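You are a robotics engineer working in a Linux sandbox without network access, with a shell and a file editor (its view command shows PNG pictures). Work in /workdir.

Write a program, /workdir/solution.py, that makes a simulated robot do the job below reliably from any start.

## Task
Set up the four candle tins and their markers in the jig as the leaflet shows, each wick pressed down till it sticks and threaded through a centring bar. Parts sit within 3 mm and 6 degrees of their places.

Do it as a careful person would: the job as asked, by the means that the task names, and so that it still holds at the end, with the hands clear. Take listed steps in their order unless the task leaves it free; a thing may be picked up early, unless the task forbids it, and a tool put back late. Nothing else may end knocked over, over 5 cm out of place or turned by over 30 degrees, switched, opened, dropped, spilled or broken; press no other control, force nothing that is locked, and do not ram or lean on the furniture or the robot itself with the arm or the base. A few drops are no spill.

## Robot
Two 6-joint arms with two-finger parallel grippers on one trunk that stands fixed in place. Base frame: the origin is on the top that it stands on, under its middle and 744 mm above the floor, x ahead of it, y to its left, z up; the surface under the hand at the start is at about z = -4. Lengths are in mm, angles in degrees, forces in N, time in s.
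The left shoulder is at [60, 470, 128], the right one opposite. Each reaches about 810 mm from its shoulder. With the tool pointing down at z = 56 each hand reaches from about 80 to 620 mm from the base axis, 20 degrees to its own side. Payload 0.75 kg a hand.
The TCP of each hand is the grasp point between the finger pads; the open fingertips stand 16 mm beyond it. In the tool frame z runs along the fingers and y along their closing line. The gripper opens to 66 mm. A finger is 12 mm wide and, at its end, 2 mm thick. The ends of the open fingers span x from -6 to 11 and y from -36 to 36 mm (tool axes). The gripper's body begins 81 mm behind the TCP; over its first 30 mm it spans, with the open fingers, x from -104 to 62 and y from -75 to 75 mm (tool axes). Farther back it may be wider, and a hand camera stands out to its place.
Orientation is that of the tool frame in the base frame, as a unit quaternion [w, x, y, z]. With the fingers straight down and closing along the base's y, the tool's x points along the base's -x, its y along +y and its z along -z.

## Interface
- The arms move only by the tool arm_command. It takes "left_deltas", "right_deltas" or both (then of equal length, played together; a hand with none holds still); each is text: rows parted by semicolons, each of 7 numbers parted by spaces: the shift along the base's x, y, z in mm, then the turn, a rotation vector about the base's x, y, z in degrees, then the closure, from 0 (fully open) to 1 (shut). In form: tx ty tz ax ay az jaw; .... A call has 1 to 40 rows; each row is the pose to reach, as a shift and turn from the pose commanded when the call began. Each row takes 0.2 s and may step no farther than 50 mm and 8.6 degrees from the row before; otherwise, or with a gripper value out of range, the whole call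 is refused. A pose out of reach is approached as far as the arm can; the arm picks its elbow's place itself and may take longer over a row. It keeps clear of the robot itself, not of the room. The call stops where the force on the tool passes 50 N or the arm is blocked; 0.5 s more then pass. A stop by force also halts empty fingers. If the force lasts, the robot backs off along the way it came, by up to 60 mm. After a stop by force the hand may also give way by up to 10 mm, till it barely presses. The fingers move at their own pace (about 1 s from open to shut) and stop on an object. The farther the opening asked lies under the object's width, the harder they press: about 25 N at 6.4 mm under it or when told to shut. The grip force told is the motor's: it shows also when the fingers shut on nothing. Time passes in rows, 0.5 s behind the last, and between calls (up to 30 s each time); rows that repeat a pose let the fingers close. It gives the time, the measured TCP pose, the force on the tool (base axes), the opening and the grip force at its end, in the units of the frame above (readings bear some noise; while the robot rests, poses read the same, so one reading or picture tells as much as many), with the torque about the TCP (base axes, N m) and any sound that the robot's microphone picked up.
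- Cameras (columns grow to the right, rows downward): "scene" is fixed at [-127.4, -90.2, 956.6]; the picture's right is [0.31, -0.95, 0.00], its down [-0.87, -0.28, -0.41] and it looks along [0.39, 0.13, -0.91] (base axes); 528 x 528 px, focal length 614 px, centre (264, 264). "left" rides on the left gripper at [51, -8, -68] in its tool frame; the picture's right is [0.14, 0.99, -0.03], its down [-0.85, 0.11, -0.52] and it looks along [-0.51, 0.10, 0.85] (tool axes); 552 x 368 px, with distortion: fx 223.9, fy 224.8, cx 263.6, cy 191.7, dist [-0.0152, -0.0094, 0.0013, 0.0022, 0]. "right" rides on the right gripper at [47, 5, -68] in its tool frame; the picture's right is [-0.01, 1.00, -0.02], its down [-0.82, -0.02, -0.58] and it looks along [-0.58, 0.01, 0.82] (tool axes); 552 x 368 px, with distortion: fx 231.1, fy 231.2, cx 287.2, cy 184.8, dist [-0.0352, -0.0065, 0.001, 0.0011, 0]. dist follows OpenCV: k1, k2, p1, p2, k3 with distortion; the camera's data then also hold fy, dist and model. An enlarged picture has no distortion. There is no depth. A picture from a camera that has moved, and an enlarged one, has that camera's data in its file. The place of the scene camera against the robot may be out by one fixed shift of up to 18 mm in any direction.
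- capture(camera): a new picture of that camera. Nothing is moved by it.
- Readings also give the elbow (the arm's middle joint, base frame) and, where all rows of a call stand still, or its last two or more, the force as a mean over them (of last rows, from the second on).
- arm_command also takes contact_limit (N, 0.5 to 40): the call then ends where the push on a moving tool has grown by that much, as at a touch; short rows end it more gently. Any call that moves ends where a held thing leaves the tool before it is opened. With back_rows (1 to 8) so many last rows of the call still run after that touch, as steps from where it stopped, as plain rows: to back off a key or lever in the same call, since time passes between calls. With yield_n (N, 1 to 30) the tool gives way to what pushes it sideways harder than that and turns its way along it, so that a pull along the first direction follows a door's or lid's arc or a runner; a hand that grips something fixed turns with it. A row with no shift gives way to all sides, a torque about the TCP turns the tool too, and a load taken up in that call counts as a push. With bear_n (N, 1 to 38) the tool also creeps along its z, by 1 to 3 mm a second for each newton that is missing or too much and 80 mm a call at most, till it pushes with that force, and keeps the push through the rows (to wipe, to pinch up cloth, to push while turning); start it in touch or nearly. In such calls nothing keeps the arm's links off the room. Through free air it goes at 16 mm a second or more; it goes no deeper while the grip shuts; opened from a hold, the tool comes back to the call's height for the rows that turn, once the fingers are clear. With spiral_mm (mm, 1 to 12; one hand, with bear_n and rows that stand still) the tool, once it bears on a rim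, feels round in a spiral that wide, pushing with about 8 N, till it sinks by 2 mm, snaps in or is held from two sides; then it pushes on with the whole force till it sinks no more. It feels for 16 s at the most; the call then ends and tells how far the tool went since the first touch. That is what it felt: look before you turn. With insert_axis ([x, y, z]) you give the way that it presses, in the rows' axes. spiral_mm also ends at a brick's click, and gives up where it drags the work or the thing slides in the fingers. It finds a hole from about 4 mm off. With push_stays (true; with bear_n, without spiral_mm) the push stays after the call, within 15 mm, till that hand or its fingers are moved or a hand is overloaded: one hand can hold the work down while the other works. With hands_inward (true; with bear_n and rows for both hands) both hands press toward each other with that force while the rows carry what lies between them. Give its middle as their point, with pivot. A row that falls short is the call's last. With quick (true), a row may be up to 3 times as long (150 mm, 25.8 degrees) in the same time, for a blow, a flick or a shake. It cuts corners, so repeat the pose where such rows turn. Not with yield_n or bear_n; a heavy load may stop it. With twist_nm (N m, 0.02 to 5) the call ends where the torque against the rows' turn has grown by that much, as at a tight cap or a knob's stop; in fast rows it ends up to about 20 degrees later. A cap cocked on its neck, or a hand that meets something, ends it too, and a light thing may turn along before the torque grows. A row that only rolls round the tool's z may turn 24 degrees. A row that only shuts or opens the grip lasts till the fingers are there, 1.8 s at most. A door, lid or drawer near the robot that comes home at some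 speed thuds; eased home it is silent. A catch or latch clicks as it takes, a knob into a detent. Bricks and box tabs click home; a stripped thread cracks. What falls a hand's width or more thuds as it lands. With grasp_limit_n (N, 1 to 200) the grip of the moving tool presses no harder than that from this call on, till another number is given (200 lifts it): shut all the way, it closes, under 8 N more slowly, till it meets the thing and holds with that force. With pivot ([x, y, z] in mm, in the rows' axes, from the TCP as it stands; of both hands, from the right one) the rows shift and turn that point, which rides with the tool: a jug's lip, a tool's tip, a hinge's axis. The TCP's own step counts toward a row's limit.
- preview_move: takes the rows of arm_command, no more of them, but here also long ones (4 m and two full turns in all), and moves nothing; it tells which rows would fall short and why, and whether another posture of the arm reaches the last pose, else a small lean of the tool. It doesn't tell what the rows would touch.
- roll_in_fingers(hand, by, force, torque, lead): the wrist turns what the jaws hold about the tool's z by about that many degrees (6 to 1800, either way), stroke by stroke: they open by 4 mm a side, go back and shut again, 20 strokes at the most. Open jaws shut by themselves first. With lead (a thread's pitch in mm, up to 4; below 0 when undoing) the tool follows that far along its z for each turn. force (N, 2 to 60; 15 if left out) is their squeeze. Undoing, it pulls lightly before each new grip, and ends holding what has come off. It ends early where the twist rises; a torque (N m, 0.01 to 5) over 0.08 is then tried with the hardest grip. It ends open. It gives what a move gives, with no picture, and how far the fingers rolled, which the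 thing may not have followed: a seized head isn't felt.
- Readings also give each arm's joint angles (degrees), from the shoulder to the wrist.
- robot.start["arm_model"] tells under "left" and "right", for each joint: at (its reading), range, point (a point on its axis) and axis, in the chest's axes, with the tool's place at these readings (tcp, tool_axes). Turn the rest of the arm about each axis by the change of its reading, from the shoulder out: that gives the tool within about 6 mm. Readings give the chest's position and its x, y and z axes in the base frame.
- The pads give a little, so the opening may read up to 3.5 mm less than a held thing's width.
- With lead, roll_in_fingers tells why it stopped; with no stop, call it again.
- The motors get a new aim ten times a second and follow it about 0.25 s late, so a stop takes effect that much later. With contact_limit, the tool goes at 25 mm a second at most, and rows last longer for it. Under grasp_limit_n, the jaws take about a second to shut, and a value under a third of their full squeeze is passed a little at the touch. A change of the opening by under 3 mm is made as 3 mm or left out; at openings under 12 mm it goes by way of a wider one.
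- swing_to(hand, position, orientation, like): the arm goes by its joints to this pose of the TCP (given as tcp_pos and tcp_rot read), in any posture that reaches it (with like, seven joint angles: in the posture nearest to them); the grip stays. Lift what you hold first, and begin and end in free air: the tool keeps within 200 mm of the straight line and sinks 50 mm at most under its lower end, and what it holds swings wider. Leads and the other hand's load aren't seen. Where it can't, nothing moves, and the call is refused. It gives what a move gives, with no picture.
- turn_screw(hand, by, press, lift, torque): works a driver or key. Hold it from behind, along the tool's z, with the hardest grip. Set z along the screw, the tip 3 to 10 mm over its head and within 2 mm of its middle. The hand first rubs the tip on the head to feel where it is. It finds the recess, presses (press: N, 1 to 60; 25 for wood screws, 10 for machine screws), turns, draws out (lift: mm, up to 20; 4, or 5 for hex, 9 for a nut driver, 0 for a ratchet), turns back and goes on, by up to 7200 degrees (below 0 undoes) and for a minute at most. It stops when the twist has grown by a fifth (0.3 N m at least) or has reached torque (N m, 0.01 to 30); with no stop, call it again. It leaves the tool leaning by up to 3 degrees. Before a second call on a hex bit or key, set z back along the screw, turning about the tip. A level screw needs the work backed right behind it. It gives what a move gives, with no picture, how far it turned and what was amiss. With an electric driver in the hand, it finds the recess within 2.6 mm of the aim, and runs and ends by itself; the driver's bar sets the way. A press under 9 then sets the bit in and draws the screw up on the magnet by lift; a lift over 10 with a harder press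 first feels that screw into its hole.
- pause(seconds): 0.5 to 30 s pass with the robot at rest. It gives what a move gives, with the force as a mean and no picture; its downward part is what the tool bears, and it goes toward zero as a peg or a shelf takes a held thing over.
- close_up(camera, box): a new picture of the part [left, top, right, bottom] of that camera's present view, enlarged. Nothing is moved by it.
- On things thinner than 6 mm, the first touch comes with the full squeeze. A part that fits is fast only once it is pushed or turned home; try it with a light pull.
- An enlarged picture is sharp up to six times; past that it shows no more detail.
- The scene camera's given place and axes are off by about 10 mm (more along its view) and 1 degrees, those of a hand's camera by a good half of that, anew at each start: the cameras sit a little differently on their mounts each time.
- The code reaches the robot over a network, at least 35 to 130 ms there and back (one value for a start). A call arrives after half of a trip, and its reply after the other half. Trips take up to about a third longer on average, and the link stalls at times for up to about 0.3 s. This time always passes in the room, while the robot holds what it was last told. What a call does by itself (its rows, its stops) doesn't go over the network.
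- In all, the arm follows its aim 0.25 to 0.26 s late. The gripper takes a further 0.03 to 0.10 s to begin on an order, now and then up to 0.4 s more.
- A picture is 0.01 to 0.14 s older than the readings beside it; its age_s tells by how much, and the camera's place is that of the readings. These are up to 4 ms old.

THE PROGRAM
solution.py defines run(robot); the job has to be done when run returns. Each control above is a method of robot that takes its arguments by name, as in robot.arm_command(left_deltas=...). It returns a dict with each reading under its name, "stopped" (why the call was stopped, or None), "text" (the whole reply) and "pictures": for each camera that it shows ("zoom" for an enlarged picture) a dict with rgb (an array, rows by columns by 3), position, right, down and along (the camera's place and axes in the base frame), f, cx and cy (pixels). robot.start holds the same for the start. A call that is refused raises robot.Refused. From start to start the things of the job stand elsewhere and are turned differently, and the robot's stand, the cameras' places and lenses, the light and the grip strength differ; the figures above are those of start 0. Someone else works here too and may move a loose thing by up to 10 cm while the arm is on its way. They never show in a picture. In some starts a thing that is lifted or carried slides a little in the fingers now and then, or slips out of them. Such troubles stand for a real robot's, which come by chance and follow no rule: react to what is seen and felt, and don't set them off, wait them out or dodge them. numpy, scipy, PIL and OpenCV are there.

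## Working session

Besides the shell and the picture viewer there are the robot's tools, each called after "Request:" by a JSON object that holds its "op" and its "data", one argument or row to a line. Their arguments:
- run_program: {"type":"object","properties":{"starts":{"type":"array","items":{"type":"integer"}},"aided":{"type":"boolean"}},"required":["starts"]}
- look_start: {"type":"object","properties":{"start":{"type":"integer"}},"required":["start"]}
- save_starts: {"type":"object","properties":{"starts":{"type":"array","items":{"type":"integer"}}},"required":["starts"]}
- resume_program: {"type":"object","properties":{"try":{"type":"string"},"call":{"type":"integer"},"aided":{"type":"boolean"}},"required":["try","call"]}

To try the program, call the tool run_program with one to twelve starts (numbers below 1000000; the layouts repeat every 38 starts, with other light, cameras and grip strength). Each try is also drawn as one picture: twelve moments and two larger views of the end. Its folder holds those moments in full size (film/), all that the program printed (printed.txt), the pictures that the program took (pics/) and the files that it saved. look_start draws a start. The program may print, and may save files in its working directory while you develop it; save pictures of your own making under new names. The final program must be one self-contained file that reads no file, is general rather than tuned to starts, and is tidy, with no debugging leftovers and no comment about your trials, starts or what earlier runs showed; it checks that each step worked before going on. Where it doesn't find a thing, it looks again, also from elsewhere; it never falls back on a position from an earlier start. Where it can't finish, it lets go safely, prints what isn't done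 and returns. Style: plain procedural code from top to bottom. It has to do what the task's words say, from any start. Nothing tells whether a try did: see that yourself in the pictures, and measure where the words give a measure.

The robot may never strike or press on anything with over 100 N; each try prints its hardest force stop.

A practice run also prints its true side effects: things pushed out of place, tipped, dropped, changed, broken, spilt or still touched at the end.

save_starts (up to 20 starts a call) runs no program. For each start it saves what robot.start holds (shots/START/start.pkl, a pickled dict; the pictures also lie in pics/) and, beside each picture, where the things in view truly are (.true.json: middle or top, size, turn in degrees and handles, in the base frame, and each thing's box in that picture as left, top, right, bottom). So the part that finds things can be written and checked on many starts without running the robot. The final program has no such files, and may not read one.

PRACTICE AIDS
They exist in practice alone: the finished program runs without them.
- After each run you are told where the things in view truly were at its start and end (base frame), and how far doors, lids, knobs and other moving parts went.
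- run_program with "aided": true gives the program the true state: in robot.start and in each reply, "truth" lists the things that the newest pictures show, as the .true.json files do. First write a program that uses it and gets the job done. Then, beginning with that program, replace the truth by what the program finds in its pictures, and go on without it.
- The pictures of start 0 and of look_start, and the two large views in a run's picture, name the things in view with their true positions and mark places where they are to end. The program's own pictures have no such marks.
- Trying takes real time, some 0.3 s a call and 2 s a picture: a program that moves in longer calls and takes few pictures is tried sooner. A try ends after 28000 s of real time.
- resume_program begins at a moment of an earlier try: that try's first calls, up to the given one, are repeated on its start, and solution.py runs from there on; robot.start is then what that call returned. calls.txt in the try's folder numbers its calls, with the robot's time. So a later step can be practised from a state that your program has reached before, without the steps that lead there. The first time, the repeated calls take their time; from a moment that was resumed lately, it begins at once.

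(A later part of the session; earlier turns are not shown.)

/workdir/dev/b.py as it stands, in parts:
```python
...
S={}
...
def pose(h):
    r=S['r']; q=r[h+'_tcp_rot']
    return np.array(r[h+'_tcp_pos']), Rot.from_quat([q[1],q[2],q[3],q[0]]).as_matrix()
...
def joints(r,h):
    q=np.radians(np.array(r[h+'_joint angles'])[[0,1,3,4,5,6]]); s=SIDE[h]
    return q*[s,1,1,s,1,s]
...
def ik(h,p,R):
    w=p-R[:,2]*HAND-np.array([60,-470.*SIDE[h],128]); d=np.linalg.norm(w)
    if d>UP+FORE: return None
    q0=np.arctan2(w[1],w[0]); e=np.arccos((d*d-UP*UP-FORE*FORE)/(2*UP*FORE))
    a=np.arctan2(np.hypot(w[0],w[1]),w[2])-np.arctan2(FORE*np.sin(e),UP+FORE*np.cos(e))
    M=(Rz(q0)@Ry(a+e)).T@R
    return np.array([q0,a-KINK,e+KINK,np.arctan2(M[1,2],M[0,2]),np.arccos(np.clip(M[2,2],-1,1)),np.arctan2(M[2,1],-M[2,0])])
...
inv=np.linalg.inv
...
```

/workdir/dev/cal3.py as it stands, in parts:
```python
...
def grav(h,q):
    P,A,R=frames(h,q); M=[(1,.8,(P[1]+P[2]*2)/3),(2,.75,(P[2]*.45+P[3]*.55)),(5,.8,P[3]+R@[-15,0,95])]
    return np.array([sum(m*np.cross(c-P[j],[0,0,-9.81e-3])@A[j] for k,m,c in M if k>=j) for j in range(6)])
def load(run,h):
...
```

```bash
cd /workdir; cat > dev/plot.py <<'E'
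import numpy as np, cv2
COL=[(200,0,0),(0,0,220),(0,150,0),(0,160,200),(160,0,160),(0,0,0)]
def plot(series,w=500,h=260,title='',lines=False):
    im=np.full((h,w,3),255,np.uint8); X=np.concatenate([s[0] for s in series]);Y=np.concatenate([s[1] for s in series])
    x0,x1,y0,y1=X.min(),X.max()+1e-9,Y.min(),Y.max()+1e-9
    f=lambda x,y:(int(40+(x-x0)/(x1-x0)*(w-50)),int(h-20-(y-y0)/(y1-y0)*(h-35)))
    for lo,hi,ax in((x0,x1,0),(y0,y1,1)):
        st=10**np.floor(np.log10((hi-lo)/2.5)); st*=1 if (hi-lo)/st<10 else 2 if (hi-lo)/st<18 else 5
        for v in np.arange(np.ceil(lo/st),hi/st)*st:
            a,b=(f(v,y0),f(v,y1)) if ax==0 else (f(x0,v),f(x1,v)); cv2.line(im,a,b,(220,220,220))
            cv2.putText(im,f'{v:g}',(a[0]-8,h-5) if ax==0 else (2,a[1]+4),0,.35,(0,0,0))
    for k,(x,y) in enumerate(series):
        P=[f(a,b) for a,b in zip(x,y)]
        for p in P: cv2.circle(im,p,2,COL[k%6],-1)
        if lines: cv2.polylines(im,[np.int32(P)],False,COL[k%6])
    cv2.putText(im,title,(50,12),0,.45,(0,0,0)); return im
def grid(ims,cols,out='/tmp/m.png'):
    ims=list(ims); ims+=[ims[0]*0]*(-len(ims)%cols)
    cv2.imwrite(out,np.vstack([np.hstack(ims[i:i+cols]) for i in range(0,len(ims),cols)]))
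E
cat > /tmp/a.py <<'E'
import sys; sys.path.insert(0,'dev')
from cal3 import *
from plot import *
ims=[]
for j in range(6):
  for run in ['006_start0','006_start9']:
    D=pickle.load(open(f'runs/{run}/fr.pkl','rb'))
    qc=np.degrees([d[0] for d in D]); q=[]
    for d in D: S['r']=d[1]; q.append(np.degrees(ik('right',*pose('right'))+joints(d[1],'right'))/2)
    q=np.array(q); e=qc-q; dq=np.diff(q,axis=0,prepend=q[:1]); i=np.arange(len(q))
    ims.append(plot([(i[m],e[m,j]) for m in(dq[:,j]>.1,dq[:,j]<-.1,abs(dq[:,j])<=.1,abs(dq[:,j])>1)],800,230,f'{run} j{j}'))
grid(ims,2)
E
python3 /tmp/a.py
```

```text
(no output)
```

View /tmp/m.png

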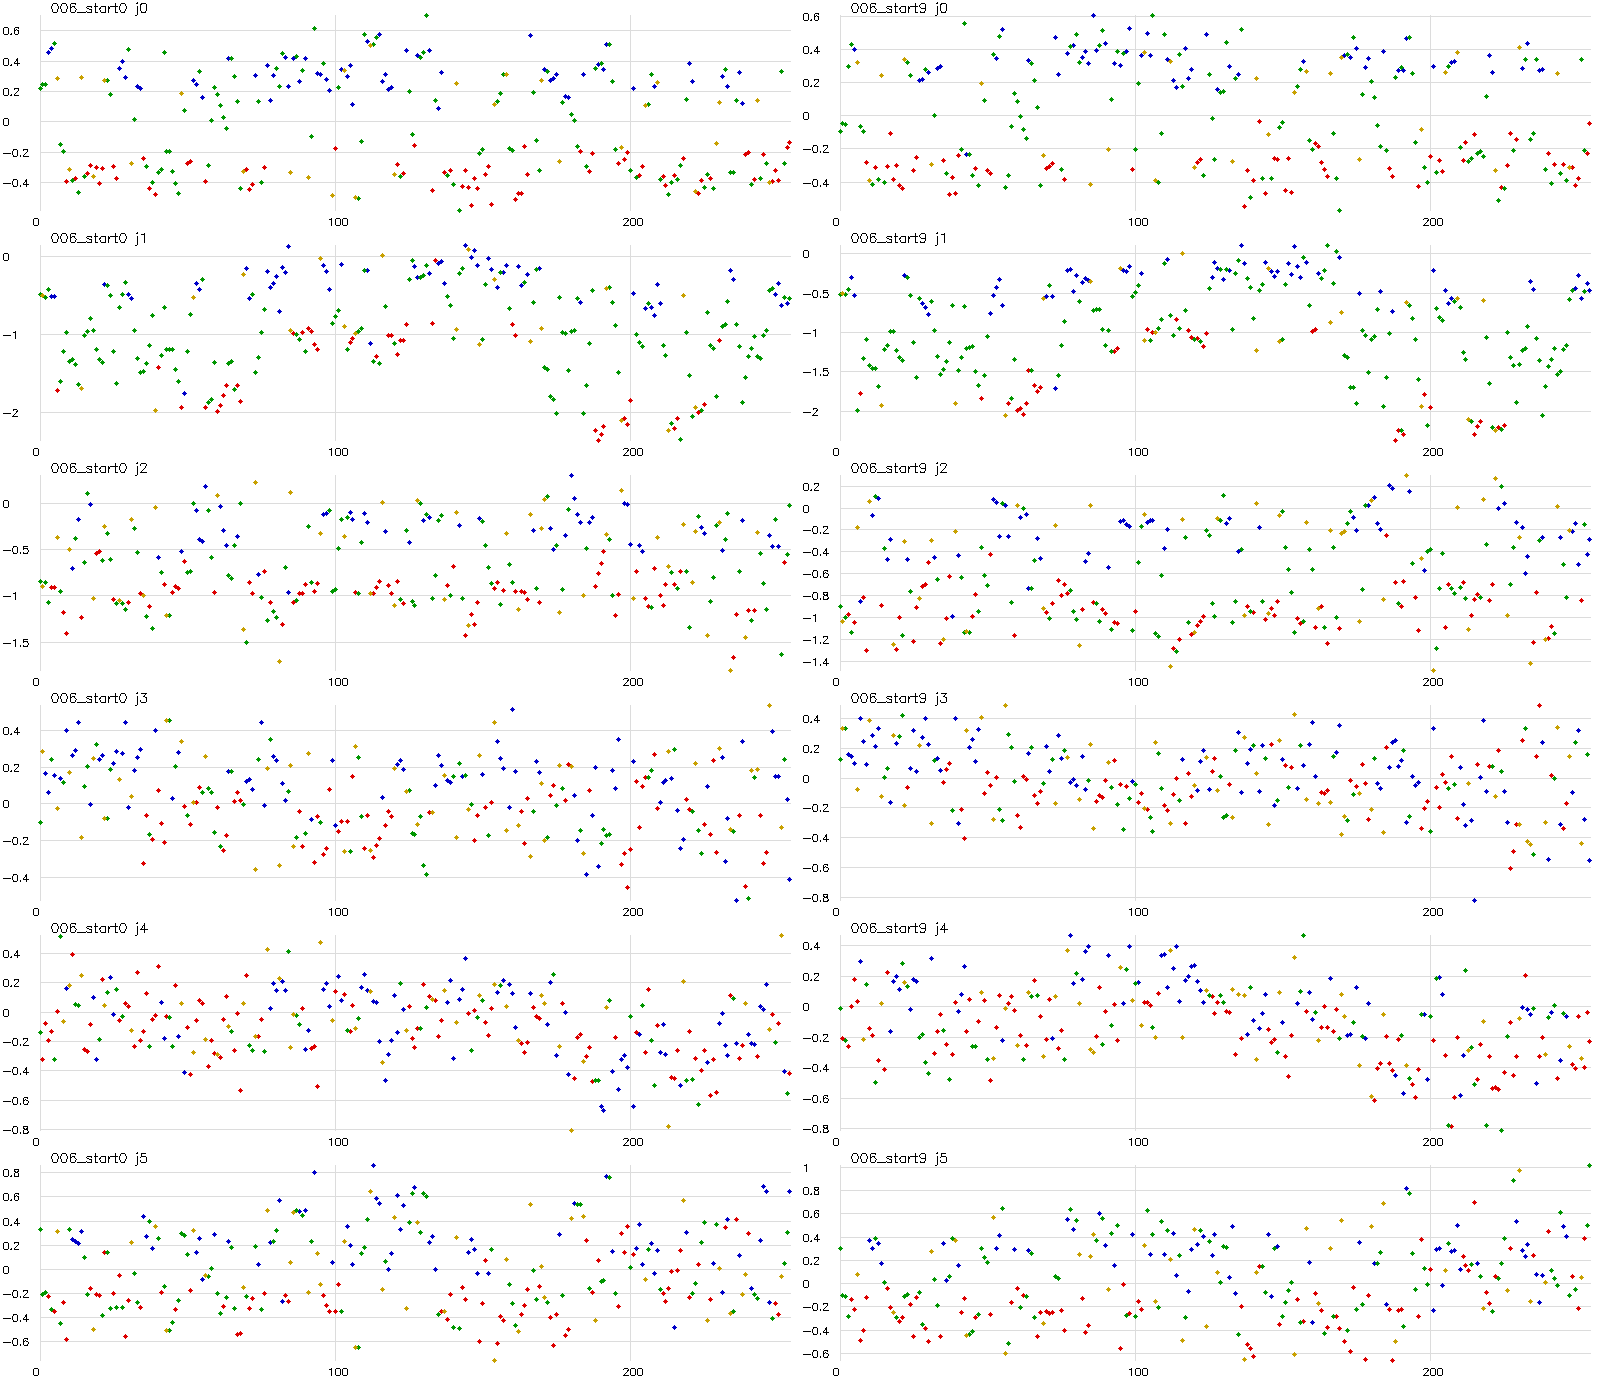

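```bash
cd /workdir; cat > /tmp/a.py <<'E'
import sys; sys.path.insert(0,'dev')
from cal3 import *
from plot import *
RR=[]
for run in ['006_start0','006_start9']:
    D=pickle.load(open(f'runs/{run}/fr.pkl','rb'))
    qc=np.degrees([d[0] for d in D]); q=np.degrees([joints(d[1],'right') for d in D])
    g=np.array([grav('right',d[0]) for d in D]); R=[]
    for j in range(6):
        def res(x):
            c=qc[:,j]+x[0]*g[:,j]; d=x[1]+x[2]*abs(g[:,j])
            return q[1:,j]-np.clip(q[:-1,j],(c-d)[1:],(c+d)[1:])
        f=least_squares(lambda x:np.r_[res(x),x*.05],[.1,.2,0],loss='soft_l1',f_scale=.2); r=res(f.x); R.append(r)
        print(run,j,f.x.round(3).tolist(),'g',g[[5,100,200],j],'sd',r.std().round(3),'auto',[np.corrcoef(r[k:],r[:-k])[0,1].round(2).item() for k in(1,2,3,5)])
    RR.append(np.array(R)); print(np.corrcoef(R))
    same=np.flatnonzero((np.diff(qc,axis=0)==0).all(1)); print('pause',np.diff(q,axis=0)[same].std(0))
print([np.corrcoef(RR[0][j],RR[1][j])[0,1].round(2).item() for j in range(6)])
E
python3 /tmp/a.py
```

```text
006_start0 0 [0.0, 0.346, 0.0] g [0. 0. 0.] sd 0.101 auto [0.22, 0.02, 0.02, 0.04]
006_start0 1 [0.155, 0.121, 0.088] g [7.68 4.12 7.98] sd 0.113 auto [0.15, 0.16, 0.01, -0.01]
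006_start0 2 [0.168, 0.323, 0.035] g [3.68 3.4  4.03] sd 0.199 auto [0.2, 0.11, 0.11, -0.0]
006_start0 3 [0.015, 0.184, -0.395] g [-0.04  0.05  0.04] sd 0.151 auto [0.12, -0.03, 0.15, -0.02]
006_start0 4 [0.413, 0.084, 0.126] g [0.14 0.1  0.56] sd 0.185 auto [0.13, 0.06, 0.07, -0.05]
006_start0 5 [-2.522, 0.318, -0.231] g [0.01 0.   0.  ] sd 0.182 auto [0.18, 0.04, 0.11, 0.05]
[[ 1.   -0.11  0.07 -0.48 -0.01  0.47]
 [-0.11  1.   -0.47  0.01  0.18 -0.16]
 [ 0.07 -0.47  1.   -0.07 -0.53  0.14]
 [-0.48  0.01 -0.07  1.    0.08 -0.53]
 [-0.01  0.18 -0.53  0.08  1.   -0.06]
 [ 0.47 -0.16  0.14 -0.53 -0.06  1.  ]]
pause [0.03 0.04 0.05 0.06 0.11 0.07]
006_start9 0 [0.0, 0.344, 0.0] g [0. 0. 0.] sd 0.091 auto [-0.02, 0.02, 0.02, 0.01]
006_start9 1 [0.163, 0.113, 0.09] g [7.68 4.12 7.98] sd 0.11 auto [0.24, 0.13, 0.17, 0.01]
006_start9 2 [0.154, 0.326, 0.041] g [3.68 3.4  4.03] sd 0.182 auto [0.29, 0.26, 0.24, 0.04]
006_start9 3 [0.716, 0.165, -0.341] g [-0.04  0.05  0.04] sd 0.171 auto [0.1, 0.08, 0.05, 0.02]
006_start9 4 [0.458, 0.143, 0.028] g [0.14 0.1  0.56] sd 0.172 auto [0.17, 0.02, 0.04, 0.12]
006_start9 5 [-1.217, 0.338, -0.388] g [0.01 0.   0.  ] sd 0.21 auto [0.04, 0.03, 0.04, 0.06]
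[[ 1.   -0.02 -0.04 -0.52  0.04  0.49]
 [-0.02  1.   -0.5   0.04  0.3  -0.04]
 [-0.04 -0.5   1.   -0.05 -0.45  0.12]
 [-0.52  0.04 -0.05  1.    0.04 -0.68]
 [ 0.04  0.3  -0.45  0.04  1.    0.02]
 [ 0.49 -0.04  0.12 -0.68  0.02  1.  ]]
pause [0.06 0.03 0.1  0.09 0.1  0.09]
[0.12, 0.18, 0.17, 0.09, 0.02, 0.1]
```

```bash
cd /workdir
mkdir -p src; cat > src/10_geometry.py <<'E'
import cv2
import numpy as np
from numpy.linalg import inv, norm
from scipy.optimize import least_squares
from scipy.spatial.transform import Rotation

# Lengths are in mm and angles in degrees. Poses are 4 x 4 matrices, often stacked.
HANDS = ("left", "right")
SIDE = {"left": -1, "right": 1}
OTHER = {"left": "right", "right": "left"}
ARMS = {}    # for each hand: joint readings, motor aims, grip and calibration
WORLD = {}   # the robot, and what has been found out about the table and the things on it


# ---------------------------------------------------------------- geometry

def shift(x=0.0, y=0.0, z=0.0):
    place = np.stack(np.broadcast_arrays(x, y, z), -1)
    pose = np.tile(np.eye(4), place.shape[:-1] + (1, 1))
    pose[..., :3, 3] = place
    return pose


def turn(axis, angle):
    angle = np.radians(angle)
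    i, j = {"x": (1, 2), "y": (2, 0), "z": (0, 1)}[axis]
    pose = np.tile(np.eye(4), np.shape(angle) + (1, 1))
    pose[..., i, i] = pose[..., j, j] = np.cos(angle)
    pose[..., j, i] = np.sin(angle)
    pose[..., i, j] = -np.sin(angle)
    return pose


def to_pose(vector):
    """The pose of a shift and a rotation vector."""
    pose = shift(*vector[:3])
    pose[:3, :3] = Rotation.from_rotvec(vector[3:], degrees=True).as_matrix()
    return pose


def to_vector(pose):
    return np.r_[pose[:3, 3], Rotation.from_matrix(pose[:3, :3]).as_rotvec(degrees=True)]


def carry(pose, points):
    """Points of a pose's own frame, in the frame that the pose is given in."""
    points = np.asarray(points, float)
    if points.ndim == 1:
        return pose[..., :3, :3] @ points + pose[..., :3, 3]
    return points @ np.swapaxes(pose[..., :3, :3], -1, -2) + pose[..., None, :3, 3]


def unit(vectors):
    return vectors / (norm(vectors, axis=-1, keepdims=True) + 1e-9)


def angle_between(a, b):
    return np.degrees(np.arccos(np.clip(np.sum(unit(a) * unit(b), -1), -1, 1)))


def heading(vector):
    return np.degrees(np.arctan2(vector[..., 1], vector[..., 0]))


def pointing(yaw, pitch=0.0, roll=0.0):
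    """A tool orientation: fingers down, leaning by pitch toward yaw, the camera looking that way."""
    return turn("z", yaw) @ turn("x", roll) @ turn("y", 180 - np.asarray(pitch))


E
cat > src/20_arm.py <<'E'
# ---------------------------------------------------------------- the arms

UPPER_ARM, FOREARM, HAND, ELBOW_KINK = 305.85, 300.0, 199.8, 11.227
JOINT_LOW = np.array([-120, -55, 24, -140, 14, -168])
JOINT_HIGH = np.array([120, 66, 150, 140, 121, 168])
SAG = np.array([0, 0.16, 0.16, 0.4, 0.43, 0])             # degrees for each N m of weight
PLAY = np.array([0.34, 0.12, 0.32, 0.14, 0.12, 0.31])     # degrees that friction holds a joint back
PLAY_PER_LOAD = np.array([0, 0.089, 0.038, 0, 0.06, 0])


def links(joints):
    """The frames at shoulder, elbow, wrist (before and after its bend) and TCP, from the shoulder."""
    q = np.moveaxis(np.asarray(joints), -1, 0)
    shoulder = turn("z", q[0]) @ turn("y", q[1] + ELBOW_KINK)
    elbow = shoulder @ shift(z=UPPER_ARM) @ turn("y", q[2] - ELBOW_KINK)
    wrist = elbow @ shift(z=FOREARM) @ turn("z", q[3])
    palm = wrist @ turn("y", q[4]) @ turn("z", q[5])
    return shoulder, elbow, wrist, palm, palm @ shift(z=HAND)


def joint_axes(joints):
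    """A point on each joint's axis, and its direction."""
    shoulder, elbow, wrist, palm, _ = links(joints)
    points = np.array([frame[:3, 3] for frame in (shoulder, shoulder, elbow, wrist, wrist, wrist)])
    return points, np.array([[0, 0, 1], shoulder[:3, 1], elbow[:3, 1], elbow[:3, 2], wrist[:3, 1], palm[:3, 2]])


def levers(joints, point):
    """How far a point on the hand goes for a degree of each joint (6 x 3)."""
    points, axes = joint_axes(joints)
    return np.radians(np.cross(axes, point - points))


def weight_torque(joints):
    _, elbow, _, palm, _ = links(joints)
    masses = ((2, 0.8, elbow[:3, 3] * 0.67), (3, 0.75, carry(elbow, [0, 0, 165])), (6, 0.8, carry(palm, [-15, 0, 95])))
    return sum(np.degrees(levers(joints, centre)[:, 2]) * -9.81e-3 * mass * (np.arange(6) < count)
               for count, mass, centre in masses)


def tool_pose(hand, joints=None):
    """Where the tool truly is at these joint readings."""
    arm = ARMS[hand]
    return arm["base"] @ links((arm["joints"] if joints is None else joints) + arm["offsets"])[-1]


def joints_for(hand, tool):
    """The joint readings that put the tool there. Out of reach, the elbow comes out straight."""
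    arm = ARMS[hand]
    tool = inv(arm["base"]) @ tool
    wrist = carry(tool, [0, 0, -HAND])
    bend = np.arccos(np.clip((np.sum(wrist ** 2, -1) - UPPER_ARM ** 2 - FOREARM ** 2) / (2 * UPPER_ARM * FOREARM), -1, 1))
    lean = angle_between(wrist, np.array([0, 0, 1]))
    lean = lean - np.degrees(np.arctan2(FOREARM * np.sin(bend), UPPER_ARM + FOREARM * np.cos(bend)))
    bend = np.degrees(bend)
    rest = turn("y", -lean - bend) @ turn("z", -heading(wrist)) @ tool
    return np.stack([heading(wrist), lean - ELBOW_KINK, bend + ELBOW_KINK, heading(rest[..., :3, 2]),
                     np.degrees(np.arccos(np.clip(rest[..., 2, 2], -1, 1))),
                     heading(rest[..., 2, :2] * [-1, 1])], -1) - arm["offsets"]


def joint_margin(joints):
    return np.minimum(joints - JOINT_LOW, JOINT_HIGH - joints).min(-1)


def take_readings(reply):
    """Keeps the joint readings, made finer by the TCP reading, and the openings."""
    for hand, arm in ARMS.items():
        joints = np.delete(reply[hand + "_joint angles"], 2) * arm["signs"]
        tcp = links(joints)[-1][:3, 3]
        lever = levers(joints, tcp)
        miss = np.array(reply[hand + "_tcp_pos"]) - arm["shoulder"] - tcp
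        arm["joints"] = joints + lever @ np.linalg.solve(lever.T @ lever + 10 * np.eye(3), miss)
        arm["width"] = reply[hand + "_width"]


def aim_for(hand, joints, way):
    """The motor aims that bring the joints there against weight and friction, moving the given way."""
    load = weight_torque(joints)
    return joints - SAG * load + way * (PLAY + PLAY_PER_LOAD * abs(load)) + ARMS[hand]["bias"]


def anchor(hand):
    """Commands the present pose outright, since rows count from a command that can't be read."""
    arm, robot = ARMS[hand], WORLD["robot"]
    arm["aim"] = aim_for(hand, arm["joints"], 0)
    tool = links(arm["aim"])[-1]
    try:
        take_readings(robot.swing_to(
            hand=hand, position=(tool[:3, 3] + arm["shoulder"]).tolist(),
            orientation=np.roll(Rotation.from_matrix(tool[:3, :3]).as_quat(), 1).tolist(),
            like=np.insert(arm["aim"] * arm["signs"], 2, 0).tolist()))
        arm["anchored"] = True
    except robot.Refused:
        arm["anchored"] = False


def send(hand, aims, **options):
    """Plays a list of motor aims. False if the robot broke the move off."""
    arm = ARMS[hand]
    steps = [arm["aim"]]
    for aim in aims:
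        step = to_vector(inv(links(steps[-1])[-1]) @ links(aim)[-1])
        count = int(max(norm(step[:3]) / 46, norm(step[3:]) / 8.2)) + 1
        steps.extend(np.linspace(steps[-1], aim, count + 1)[1:])
    for first in range(1, len(steps), 40):
        origin = links(steps[first - 1])[-1]
        rows = [np.r_[tool[:3, 3] - origin[:3, 3], to_vector(tool @ inv(origin))[3:], arm["jaw"]]
                for tool in links(steps[first:first + 40])[-1]]
        text = "; ".join(" ".join(f"{value:.3f}" for value in row) for row in rows)
        reply = WORLD["robot"].arm_command(**{hand + "_deltas": text}, **options)
        take_readings(reply)
        if reply["stopped"] or "out of reach" in reply["text"]:
            anchor(hand)
            return False
    arm["aim"] = steps[-1]
    return True


def follow(hand, path, rest=0, learn=True):
    """Moves through a list of joint readings and stays at the last for some rows."""
    arm = ARMS[hand]
    start = arm["joints"]
    ways = np.clip(np.diff([start, *path], axis=0) / 0.03, -1, 1)
    aims = [aim_for(hand, joints, way) for joints, way in zip(path, ways)]
    if not send(hand, aims + aims[-1:] * rest):
        return False
    if learn:
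        arm["bias"] = arm["bias"] + 0.15 * np.clip(path[-1] - arm["joints"], -0.4, 0.4) * abs(ways[-1])
    return True


def timed(hand, corners, pace):
    """A joint path through the corners, one entry a row, that starts and ends gently."""
    fine = np.concatenate([np.linspace(a, b, 20) for a, b in zip(corners, corners[1:])])
    tools = tool_pose(hand, fine)
    turns = Rotation.from_matrix(tools[:, :3, :3])
    rows = np.maximum(norm(np.diff(tools[:, :3, 3], axis=0), axis=1) / pace,
                      np.degrees((turns[1:] * turns[:-1].inv()).magnitude()) / 7.2)
    rows = np.r_[0, np.cumsum(rows + 1e-6)]
    count = int(rows[-1] + 1.2 * min(rows[-1], 1)) + 1
    speed = np.minimum(1, 0.35 * np.minimum(np.arange(count) + 1.5, np.arange(count, 0, -1)))
    moments = np.cumsum(speed) / speed.sum() * rows[-1]
    return list(np.stack([np.interp(moments, rows, column) for column in fine.T], -1))


def glide(hand, tool, pace=12.0, learn=True):
    """Moves the TCP in a straight line."""
    start = tool_pose(hand)
    step = to_vector(inv(start) @ tool)
    corners = joints_for(hand, np.array([start @ to_pose(step * part) for part in np.linspace(0, 1, 6)]))
    if joint_margin(corners).min() < -5:
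        return False
    return follow(hand, timed(hand, corners, pace), learn=learn)


def set_grip(hand, opening, **options):
    """Opens or shuts the fingers, with the aims in the middle of the joints' play so that the arm stays."""
    arm = ARMS[hand]
    arm["jaw"] = float(np.clip(1 - opening / 66, 0, 1))
    rows = 3 + int(abs(arm["width"] - opening) / 12)
    return send(hand, [aim_for(hand, arm["joints"], 0)] * rows, **options)


def wake(robot):
    WORLD.clear()
    WORLD.update(robot=robot, scale=0.96, table=-4.0, jig=None)
    for hand in HANDS:
        shoulder = np.array(robot.start["arm_model"][hand]["point"][1]) + np.round(robot.start["chest position"])
        sign = SIDE[hand]
        ARMS[hand] = dict(shoulder=shoulder, signs=np.array([sign, 1, 1, sign, 1, sign]), base=shift(*shoulder),
                          offsets=np.zeros(6), lens_error=np.eye(4), bias=np.zeros(6), jaw=0.0, held=None)
    take_readings(robot.start)
    for hand, arm in ARMS.items():
        picture = robot.start["pictures"][hand]
        arm["mount"] = inv(tool_pose(hand)) @ given_pose(picture)
        arm["lens"] = dict(f=picture["f"], centre=np.array([picture["cx"], picture["cy"]]),
                           size=np.array(picture["rgb"].shape[1::-1]))
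        anchor(hand)


E
cat > src/30_camera.py <<'E'
# ---------------------------------------------------------------- pictures

def given_pose(picture):
    pose = shift(*picture["position"])
    pose[:3, :3] = Rotation.from_matrix(np.c_[picture["right"], picture["down"], picture["along"]]).as_matrix()
    return pose


def camera_pose(hand, tool):
    return tool @ ARMS[hand]["mount"] @ ARMS[hand]["lens_error"]


def project(view, points):
    seen = carry(inv(view["pose"]), points)
    return seen[..., :2] / np.maximum(seen[..., 2:], 1) * view["f"] + view["centre"]


def inside(view, pixels, border=2):
    return ((pixels >= border) & (pixels <= view["size"] - 1 - border)).all(-1)


def sample(image, pixels):
    """The image's values at an array of pixel positions."""
    flat = np.float32(pixels).reshape(-1, 2)
    padded = np.pad(flat, ((0, 1000 - len(flat) % 1000), (0, 0))).reshape(-1, 1000, 2)
    values = cv2.remap(image, padded, None, cv2.INTER_LINEAR, borderMode=cv2.BORDER_REPLICATE)
    return values.reshape((-1,) + image.shape[2:])[:len(flat)].reshape(pixels.shape[:-1] + image.shape[2:])


def shoot(hand, points, margin):
    """An enlarged picture of the points, with a margin in mm round them, and the camera's true pose."""
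    arm = ARMS[hand]
    tool = tool_pose(hand)
    whole = dict(arm["lens"], pose=camera_pose(hand, tool))
    points = np.reshape(points, (-1, 3))
    pixels = np.clip(project(whole, points), 0, whole["size"])
    half = np.ptp(pixels, axis=0) / 2 + margin * whole["f"] / max(carry(inv(whole["pose"]), points)[:, 2].mean(), 40)
    half = whole["size"] * np.clip((half / whole["size"]).max(), 1 / 12, 1 / 2)
    middle = np.clip((pixels.min(0) + pixels.max(0)) / 2, half, whole["size"] - half)
    box = np.r_[middle - half, middle + half].round().astype(int).tolist()
    picture = WORLD["robot"].close_up(camera=hand, box=box)["pictures"]["zoom"]
    mount = inv(shift(*arm["shoulder"]) @ links(arm["joints"])[-1]) @ given_pose(picture)
    return dict(rgb=np.float32(picture["rgb"]), f=picture["f"], centre=np.array([picture["cx"], picture["cy"]]) - 0.5,
                size=np.array(picture["rgb"].shape[1::-1]), pose=tool @ mount @ arm["lens_error"],
                hand=hand, joints=arm["joints"], mount=mount, tool=tool, width=arm["width"])


E
cat > dev/sub.py <<'E'
import sys; sys.path.insert(0,'dev')
import pickle
exec(open('src/10_geometry.py').read()+open('src/20_arm.py').read()+open('src/30_camera.py').read())
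np.set_printoptions(precision=2,suppress=True,linewidth=200)
PR=np.array([1.2,.7,.7,3,2,3, 6,6,9,.5,.5,.5, 4,4,1.5,.6,.6])
def solve(V,sh,J0,s0):
    def un(x):
        A={}
        for k,h in enumerate(HANDS):
            v=x[5+17*k:22+17*k]*PR; A[h]=(v[:6],to_pose(v[6:12]),shift(*sh[h])@to_pose(np.r_[v[12:],0]))
        return J0@shift(*x[:3])@turn('z',x[3]),s0+x[4]/100,A
    def res(x):
        J,s,A=un(x); r=[x[5:]]
        for h in HANDS:
            q,M,T=V[h]; T=T.copy(); T[:,:3,3]*=s; o,l,b=A[h]
            D=inv(J)@b@links(q+o)[-1]@M@l@T
            r.append((np.c_[D[:,:3,3],Rotation.from_matrix(D[:,:3,:3]).as_rotvec(degrees=True)]/[.2,.2,.2,.07,.07,.03]).ravel())
        return np.concatenate(r)
    x=least_squares(res,np.zeros(39),method='lm').x
    x=least_squares(res,x,loss='soft_l1',f_scale=2,x_scale='jac').x
    return un(x)
for run in ['005_start0','005_start9','005_start10']:
    s,TJ,out,L=pickle.load(open(f'dev/cal_{run}.pkl','rb'))
    sh={h:np.array([60,-470.*SIDE[h],128]) for h in HANDS}; V={}
    for h in HANDS:
        O=[o for o in out if o['h']==h and o['cnt']>230]; sg=SIDE[h]
        q=np.array([np.delete(o['r'][h+'_joint angles'],2)*[sg,1,1,sg,1,sg] for o in O])
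        V[h]=q,inv(shift(*sh[h])@links(q)[-1])@np.array([given_pose(o['c']) for o in O]),np.array([o['T'] for o in O])
    J,s,A=solve(V,sh,TJ,s)
    for k in(5,8,12,16):
        W={}
        for h in HANDS:
            q=V[h][0]/V[h][0].std(0); i=[0]
            while len(i)<k: i.append(norm(q[:,None]-q[i],axis=2).min(1).argmax())
            W[h]=[a[i] for a in V[h]]
        J2,s2,A2=solve(W,sh,TJ,s); o=f'{run} {k} s{(s2-s)*100:.2f}'
        for h in HANDS:
            M=V[h][1][0]; ARMS[h]=dict(base=A[h][2],offsets=A[h][0])
            P=np.array([shift(*TJ[:2,3],50)@pointing(60*SIDE[h]),shift(400,-300*SIDE[h],30)@pointing(0),shift(100,-200*SIDE[h],20)@pointing(60*SIDE[h])])
            q=joints_for(h,P); e=(inv(J2)@A2[h][2]@links(q+A2[h][0])[-1]-inv(J)@P)[:,:3,3]
            o+=f' | tcp-in-cam {(M@A2[h][1]@inv(M@A[h][1]))[:3,3]} abs {norm(e,axis=1)}'
        print(o)
E
python3 dev/sub.py
```

```text
005_start0 5 s-0.44 | tcp-in-cam [-0.56  0.25  0.52] abs [0.64 0.78 0.98] | tcp-in-cam [-0.12 -1.75  2.97] abs [2.75 7.3  7.78]
005_start0 8 s-0.06 | tcp-in-cam [-0.18  0.04 -0.08] abs [0.21 0.34 0.33] | tcp-in-cam [-0.06 -0.2  -0.31] abs [0.76 2.86 2.72]
005_start0 12 s0.01 | tcp-in-cam [-0.06  0.02  0.05] abs [0.16 0.28 0.36] | tcp-in-cam [-0.04  0.04 -0.15] abs [0.27 1.18 0.86]
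005_start0 16 s-0.02 | tcp-in-cam [-0.07  0.02  0.04] abs [0.11 0.22 0.25] | tcp-in-cam [-0.03  0.12 -0.  ] abs [0.2  0.62 0.54]
005_start9 5 s0.26 | tcp-in-cam [ 0.12  0.27 -0.53] abs [0.19 0.37 0.92] | tcp-in-cam [ 0.27 -0.22  0.3 ] abs [0.93 1.31 2.53]
005_start9 8 s0.05 | tcp-in-cam [0.12 0.09 0.22] abs [0.35 0.73 0.79] | tcp-in-cam [ 0.1  -0.07  0.59] abs [0.57 0.76 1.13]
005_start9 12 s0.07 | tcp-in-cam [ 0.   -0.03 -0.09] abs [0.16 0.54 0.38] | tcp-in-cam [ 0.03 -0.04  0.63] abs [0.59 0.65 1.11]
005_start9 16 s0.03 | tcp-in-cam [ 0.   -0.04 -0.05] abs [0.12 0.44 0.16] | tcp-in-cam [-0.01 -0.02  0.5 ] abs [0.4  0.37 0.8 ]
005_start10 5 s0.25 | tcp-in-cam [ 0.15  0.2  -0.55] abs [0.34 0.34 0.24] | tcp-in-cam [ 0.3  -0.13 -0.57] abs [0.33 0.88 0.6 ]
005_start10 8 s0.11 | tcp-in-cam [ 0.07  0.15 -0.11] abs [0.18 0.29 0.27] | tcp-in-cam [ 0.21 -0.11 -0.25] abs [0.25 0.44 0.39]
005_start10 12 s0.03 | tcp-in-cam [-0.04  0.13  0.1 ] abs [0.14 0.39 0.24] | tcp-in-cam [ 0.11 -0.08  0.04] abs [0.2  0.16 0.31]
005_start10 16 s0.06 | tcp-in-cam [ 0.01  0.08 -0.01] abs [0.14 0.15 0.12] | tcp-in-cam [ 0.04 -0.06 -0.09] abs [0.05 0.24 0.18]
```

```bash
cd /workdir; cat > src/40_shapes.py <<'E'
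# ---------------------------------------------------------------- the kit's shapes

# Sizes are those of a kit of scale 1; the scale of the kit at hand is measured.
# The jig's frame lies in the middle of its top, with x toward the marker holes.
JIG_HALF = np.array([115.0, 85.0])
JIG_HEIGHT, POCKET_RADIUS, POCKET_DEPTH, HOLE_RADIUS = 30.0, 28.1, 11.6, 5.1
POCKETS = [(x, y) for y in (45, -45) for x in (-70, 20)]
HOLES = [(88, 45), (88, -45)]


def line_edge(start, end, outward, spacing=3.0):
    """An edge is an array of samples, each with place, direction and outward direction."""
    start, end = np.array(start, float), np.array(end, float)
    count = max(2, int(norm(end - start) / spacing))
    places = start + (end - start) * ((np.arange(count) + 0.5) / count)[:, None]
    return np.stack(np.broadcast_arrays(places, end - start, outward), 1)


def circle_edge(centre, radius, count):
    frames = turn("z", np.arange(count) * 360 / count)[:, :3]
    return np.stack([centre + radius * frames[..., 0], frames[..., 1], frames[..., 0]], 1)


def jig_edges(eye):
    """The jig's edges as seen from the eye. Outward is from lit wood to the darker side."""
    corners = np.c_[JIG_HALF * [[1, 1], [-1, 1], [-1, -1], [1, -1]], np.zeros(4)]
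    edges = [line_edge(a, b, a + b, 4) for a, b in zip(corners, np.roll(corners, 1, 0))]
    for centre in POCKETS + HOLES:
        rim = circle_edge([*centre, 0], *((POCKET_RADIUS, 48) if centre in POCKETS else (HOLE_RADIUS, 20)))
        rim = rim[np.sum((rim[:, 0] - eye) * rim[:, 2], 1) > 0.15 * eye[2]]
        edges.append(rim * [[1], [1], [-1]])
        if centre in POCKETS:
            floor = rim - [[0, 0, POCKET_DEPTH], [0, 0, 0], [0, 0, 0]]
            exits = floor[:, 0] + (eye - floor[:, 0]) * POCKET_DEPTH / (eye[2] + POCKET_DEPTH)
            edges.append(floor[norm(exits[:, :2] - centre, axis=1) < POCKET_RADIUS - 1.5])
    return np.concatenate(edges)

EDGES = {"jig": jig_edges}
def behind_hand(view, points): return np.zeros(len(points), bool)

E
cat > src/50_fit.py <<'E'
# ---------------------------------------------------------------- fitting shapes to edges

def slopes(view, red_only):
    """The picture's gradient: of the red of lit wood, or of whichever colour changes most."""
    if ("slopes", red_only) not in view:
        image = view["rgb"] / 120 if red_only else np.log(view["rgb"] + 14)
        image = cv2.GaussianBlur(image, (0, 0), 0.7 if red_only else 1.0)
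        both = np.stack([cv2.Sobel(image, -1, 1, 0), cv2.Sobel(image, -1, 0, 1)], -1) / 8
        channel = np.argmax(np.sum(both ** 2, -1), -1) * (not red_only)
        view["slopes", red_only] = np.take_along_axis(both, channel[..., None, None], 2)[:, :, 0]
    return view["slopes", red_only]


def match_edges(kind, pose, view, reach):
    """Seeks the picture's edge across each sample of the shape's edges, up to reach mm away.

    Gives, in the shape's frame, the samples, their normals, how far off the edge lies (nan if none
    was found) and the size of a pixel there.
    """
    eye = carry(inv(pose), view["pose"][:3, 3])
    edges = EDGES[kind](eye / WORLD["scale"]) * WORLD["scale"]
    places = carry(pose, edges[:, 0])
    edges = edges[inside(view, project(view, places), 4) & ~behind_hand(view, places)]
    points = edges[:, 0]
    normals = unit(np.cross(edges[:, 1], points - eye))
    normals *= np.where(np.sum(normals * edges[:, 2], 1) < 0, -1, 1)[:, None]
    pixels = project(view, carry(pose, points))
    across = (project(view, carry(pose, points + 0.1 * normals)) - pixels) * 10
    pixel = 1 / (norm(across, axis=1) + 1e-9)
    if len(points) == 0:
        return points, normals, pixel, pixel
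    limit = np.clip(reach / pixel, 2, 60)[:, None]
    steps = np.arange(-np.ceil(limit.max()) - 1, np.ceil(limit.max()) + 1.5)
    slope = sample(slopes(view, kind == "jig"), pixels[:, None] + unit(across)[:, None] * steps[:, None])
    fall = -np.einsum("nsk,nk->ns", slope, unit(across))
    askew = abs(np.einsum("nsk,nk->ns", slope, unit(across)[:, ::-1] * [1, -1]))[:, 1:-1]
    fall = fall if kind == "jig" else abs(fall)
    before, here, after = fall[:, :-2], fall[:, 1:-1], fall[:, 2:]
    peaks = (here >= before) & (here > after) & (here > 2 * askew) & (here > (0.05 if kind == "jig" else 0.018))
    merit = peaks * np.sqrt(abs(here)) * np.maximum(1 - 0.6 * (steps[1:-1] / limit) ** 2, 0) * (abs(steps[1:-1]) <= limit)
    best = np.arange(len(points)), merit.argmax(1)
    offset = steps[1:-1][best[1]] + 0.5 * (before - after)[best] / np.minimum((before - 2 * here + after)[best], -1e-9)
    return points, normals, np.where(merit[best] > 0, offset * pixel, np.nan), pixel


def fit(kind, pose, views, reaches, leeway=(50, 50, 50, 30, 30, 30)):
    """Moves a shape onto its edges in the views. Gives its pose and the share of its edges that were met.

    The leeway tells how far it may be off to begin with, along and about its own axes.
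    """
    start, share = pose, 0.0
    prior = 1 / np.square(leeway)
    for reach in reaches:
        points, normals, offsets, pixel = map(np.concatenate, zip(*(match_edges(kind, pose, v, reach) for v in views)))
        found = np.isfinite(offsets)
        if found.sum() < 8:
            return pose, 0.0
        effect = np.c_[normals, np.radians(np.cross(points, normals))][found]
        offsets, grain = offsets[found], 0.5 * pixel[found] + (0.1 if kind == "jig" else 0.25)
        drift, step = to_vector(inv(start) @ pose), np.zeros(6)
        for width in (1.0, 0.6, 0.4, 0.25, 0.25):
            weights = (1 + ((offsets - effect @ step) / np.maximum(width * reach, grain)) ** 2) ** -2
            weights = weights / np.maximum(2 * grain, 0.5 * reach) ** 2
            step = np.linalg.solve(effect.T @ (effect * weights[:, None]) + np.diag(prior),
                                   effect.T @ (weights * offsets) - prior * drift)
        pose = pose @ to_pose(step)
        share = np.sum(abs(offsets - effect @ step) < 1.4 * grain) / max(len(points), 20)
    return pose, share


E
cat > src/70_calib.py <<'E'
# ---------------------------------------------------------------- finding the jig, and calibrating on it

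def jig_corners():
    return carry(WORLD["jig"], np.c_[JIG_HALF * [[1, 1], [-1, 1], [-1, -1], [1, -1]], np.zeros(4)] * WORLD["scale"])


def from_above(view, image, frame, half, step):
    """The image as it would look from straight above the frame's x-y plane, and where it is known."""
    x, y = np.meshgrid(np.arange(-half, half + 1, step), np.arange(-half, half + 1, step))
    points = carry(frame, np.c_[x.ravel(), y.ravel(), 0 * x.ravel()])
    pixels = project(view, points)
    return sample(image, pixels).reshape(x.shape), (inside(view, pixels) & ~behind_hand(view, points)).reshape(x.shape)


def best_rectangle(plan, frame, step, half_size, yaws):
    """The pose of the rectangle that is highest in the plan just inside its border and lowest just outside."""
    count = int(norm(half_size + 12) / step)
    grid = np.stack(np.meshgrid(*[np.arange(-count, count + 1) * step] * 2), -1)
    results = []
    for yaw in yaws:
        beyond = (abs(grid @ turn("z", yaw)[:2, :2]) - half_size).max(-1)
        inner, outer = (beyond > -18) & (beyond <= 0), (beyond > 0) & (beyond < 12)
        scores = cv2.filter2D(np.float32(plan), -1, np.float32(inner / inner.sum() - outer / outer.sum()),
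                              borderType=cv2.BORDER_CONSTANT)
        _, score, _, place = cv2.minMaxLoc(scores)
        results.append((score, frame @ shift(*(np.array(place) - len(plan) // 2) * step) @ turn("z", yaw)))
    return max(results, key=lambda result: result[0])


def spot_jig(view, guess, half, yaws):
    """The jig's pose in one view, sought round a guess, or None."""
    red, green, blue = np.moveaxis(cv2.GaussianBlur(view["rgb"], (0, 0), 1), -1, 0)
    plan, known = from_above(view, 2.5 * red - green - blue, guess, half, 3)
    if known.sum() < 2000:
        return None
    low, high = np.percentile(plan[known], (20, 96))
    plan = np.clip((plan - low) / (high - low + 1) * 4 - 2, -1, 1) * known
    _, pose = best_rectangle(plan, guess, 3, JIG_HALF * WORLD["scale"], yaws)
    fits = [fit("jig", pose @ turn("z", flip), [view], (14, 9, 6, 3, 2, 1, 1))
            for flip in ((0, 180) if np.ptp(yaws) > 90 else (0,))]
    pose, share = max(fits, key=lambda result: result[1])
    return pose if share > 0.66 else None


def find_jig():
    for pitch, sweep in ((14, 0), (0, 0), (26, 0), (14, 25), (14, -25), (32, 15)):
        for hand in HANDS:
            yaw = (62 + sweep) * SIDE[hand]
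            travel(hand, shift(*ARMS[hand]["shoulder"][:2], 280) @ turn("z", yaw) @ shift(x=440) @ pointing(0, pitch))
            middle = shift(300, 40, WORLD["table"] + JIG_HEIGHT)
            WORLD["jig"] = spot_jig(shoot(hand, middle[:3, 3], 300), middle, 330, np.arange(0, 180, 4))
            park(hand)
            if WORLD["jig"] is not None:
                return True
    return False


def calibration_poses(hand):
    """Tool poses that look at the jig, each as unlike the earlier ones as it can be."""
    low, high = [-130, -35, -20, -0.3, -0.3, 200], [130, 25, 20, 0.0, 0.3, 340]
    yaw, pitch, roll, up, side, distance = np.random.default_rng(0).uniform(low, high, (6000, 6)).T
    centre = WORLD["jig"][:3, 3]
    target = ARMS[hand]["mount"][:3, 3] + unit(np.c_[up, side, np.ones(len(up))]) * distance[:, None]
    tools = shift(*centre) @ pointing(heading(centre - ARMS[hand]["shoulder"]) + yaw, pitch, roll) @ shift(*-target.T)
    wrists = carry(tools, [0, 0, -150])
    tools = tools[(joint_margin(joints_for(hand, tools)) > 3) & (tools[:, 2, 3] > 125)
                  & (abs(tools[:, 0, 3] - 275) < 145) & (abs(wrists[:, 0] - 285) < 135)]
    joints = joints_for(hand, tools)
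    joints = (joints - joints.mean(0)) / joints.std(0)
    chosen = [norm(joints, axis=1).argmin()]
    while len(chosen) < 28:
        chosen.append(norm(joints[:, None] - joints[chosen], axis=2).min(1).argmax())
    first = sorted(chosen[1:CALIBRATION_VIEWS], key=lambda index: joints[index, 5])
    return tools[chosen[:1] + first + chosen[CALIBRATION_VIEWS:]]


CALIBRATION_VIEWS = 14
# How far the joints' zeros, the camera on its mount and the arm's foot may be off.
ARM_ERRORS = np.array([1.2, 0.7, 0.7, 3, 2, 3, 6, 6, 9, 0.5, 0.5, 0.5, 4, 4, 1.5, 0.6, 0.6])


def calibration_misses(values, sightings, jig):
    """Takes on the values for jig, scale and arms, and tells how well the sightings then agree."""
    WORLD.update(jig=jig @ shift(*values[:3]) @ turn("z", values[3]), scale=1 + values[4] / 100)
    misses = [values[5:]]
    for hand, errors in zip(HANDS, values[5:].reshape(2, -1) * ARM_ERRORS):
        arm = ARMS[hand]
        arm.update(offsets=errors[:6], lens_error=to_pose(errors[6:12]),
                   base=shift(*arm["shoulder"]) @ to_pose(np.r_[errors[12:], 0]))
        joints, mounts, seen = map(np.array, zip(*sightings[hand]))
        seen[:, :3, 3] *= WORLD["scale"]
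        miss = inv(WORLD["jig"]) @ tool_pose(hand, joints) @ mounts @ arm["lens_error"] @ seen
        miss = np.c_[miss[:, :3, 3], Rotation.from_matrix(miss[:, :3, :3]).as_rotvec(degrees=True)]
        misses.append((miss / [0.2, 0.2, 0.2, 0.07, 0.07, 0.03]).ravel())
    return np.concatenate(misses)


def calibrate():
    """Looks at the jig from many sides to learn the arms' true geometry and the kit's scale."""
    jig = shift(*WORLD["jig"][:2, 3], WORLD["table"] + JIG_HEIGHT) @ turn("z", heading(WORLD["jig"][:3, 0]))
    WORLD["jig"] = jig
    sightings = {hand: [] for hand in HANDS}
    for hand in HANDS:
        for tool in calibration_poses(hand):
            if len(sightings[hand]) < CALIBRATION_VIEWS and travel(hand, tool):
                view = shoot(hand, jig_corners(), 25)
                pose = spot_jig(view, WORLD["jig"], 210, np.arange(-9, 10, 3))
                if pose is not None:
                    WORLD["jig"] = pose
                    seen = inv(view["pose"]) @ pose
                    seen[:3, 3] /= WORLD["scale"]
                    sightings[hand].append((view["joints"], view["mount"], seen))
        park(hand)
        WORLD["jig"] = jig
        if len(sightings[hand]) < 8:
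            return False
    values = least_squares(calibration_misses, np.zeros(39), method="lm", args=(sightings, jig)).x
    values = least_squares(calibration_misses, values, loss="cauchy", f_scale=3, x_scale="jac", args=(sightings, jig)).x
    misses = calibration_misses(values, sightings, jig)
    WORLD["table"] = WORLD["jig"][2, 3] - JIG_HEIGHT * WORLD["scale"]
    return np.percentile(abs(misses), 80) < 3


E
cat > dev/tmp_travel.py <<'E'
def travel(hand, tool, pace=38):
    return follow(hand, timed(hand, [ARMS[hand]["joints"], joints_for(hand, tool)], pace), rest=1)
def park(hand):
    travel(hand, shift(260, -360*SIDE[hand], 220) @ pointing(45*SIDE[hand], 10))
E
cat > dev/hooks0.py <<'E'
import pickle, time
np.set_printoptions(precision=2,suppress=True,linewidth=200)
_F=open('log.txt','w')
def log(*a): print(*a,file=_F,flush=True)
VIEWS=[]
_shoot=shoot
def shoot(*a,**k):
    v=_shoot(*a,**k); VIEWS.append(dict(v,rgb=np.uint8(v['rgb']),tag=TAG[0])); return v
TAG=['']
_fit=fit
def fit(kind,*a,**k):
    r=_fit(kind,*a,**k); log('fit',kind,len(VIEWS)-1,round(r[1],2)); return r
def dump():
    pickle.dump((VIEWS,ARMS,{k:v for k,v in WORLD.items() if k!='robot'}),open('log.pkl','wb'))
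E
cat > dev/exp1.py <<'E'
def run(robot):
    wake(robot); t=time.time()
    for h in HANDS: park(h)
    T=robot.start['truth']+robot.capture(camera='scene')['truth']
    log(find_jig(), WORLD['jig']); log(calibrate(), WORLD['jig'],WORLD['scale'],time.time()-t)
    log([x for x in T if x['name']=='wicking jig'][0])
    for h in HANDS: log(ARMS[h]['offsets'],to_vector(ARMS[h]['lens_error']),ARMS[h]['bias'])
    TAG[0]='tips'
    for h in HANDS:
        travel(h,shift(*WORLD['jig'][:2,3],110)@pointing(60*SIDE[h],10)@shift(60,0,0))
        for w in (66,30,0):
            set_grip(h,w); shoot(h,carry(tool_pose(h),[[0,w/2,8],[0,-w/2,8]]),16); log(w,ARMS[h]['width'])
        set_grip(h,66); park(h)
    TAG[0]='grip'
    travel('left',shift(200,260,200)@pointing(-70,45))
    for yaw in (20,110,200,-70):
      for w in (66,0):
        travel('right',shift(330,-100,160)@pointing(yaw)); set_grip('right',w)
        shoot('left',carry(tool_pose('right'),[[0,0,-80]]),125)
        shoot('left',carry(tool_pose('right'),[[0,0,-30]]),55)
    set_grip('right',66); park('left')
    TAG[0]='prec'
    rng=np.random.default_rng(0); h='right'
    for k in range(12):
        G=shift(rng.uniform(200,380),rng.uniform(-200,-10),125)@pointing(rng.uniform(0,120),rng.uniform(0,15))
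        travel(h,shift(z=40)@G); o=[tool_pose(h)[:3,3]-G[:3,3]-[0,0,40]]
        glide(h,G); o.append(tool_pose(h)[:3,3]-G[:3,3])
        for i in range(3):
            follow(h,[joints_for(h,G)]); o.append(tool_pose(h)[:3,3]-G[:3,3])
        for i in range(2):
            set_grip(h,66); o.append(tool_pose(h)[:3,3]-G[:3,3])
        log(*[x.round(1) for x in o])
    log(ARMS[h]['bias'])
    dump()
E
cat src/{10,20,30,40,50}*.py dev/tmp_travel.py src/70*.py dev/hooks0.py dev/exp1.py > solution.py
```

```text
(no output)
```

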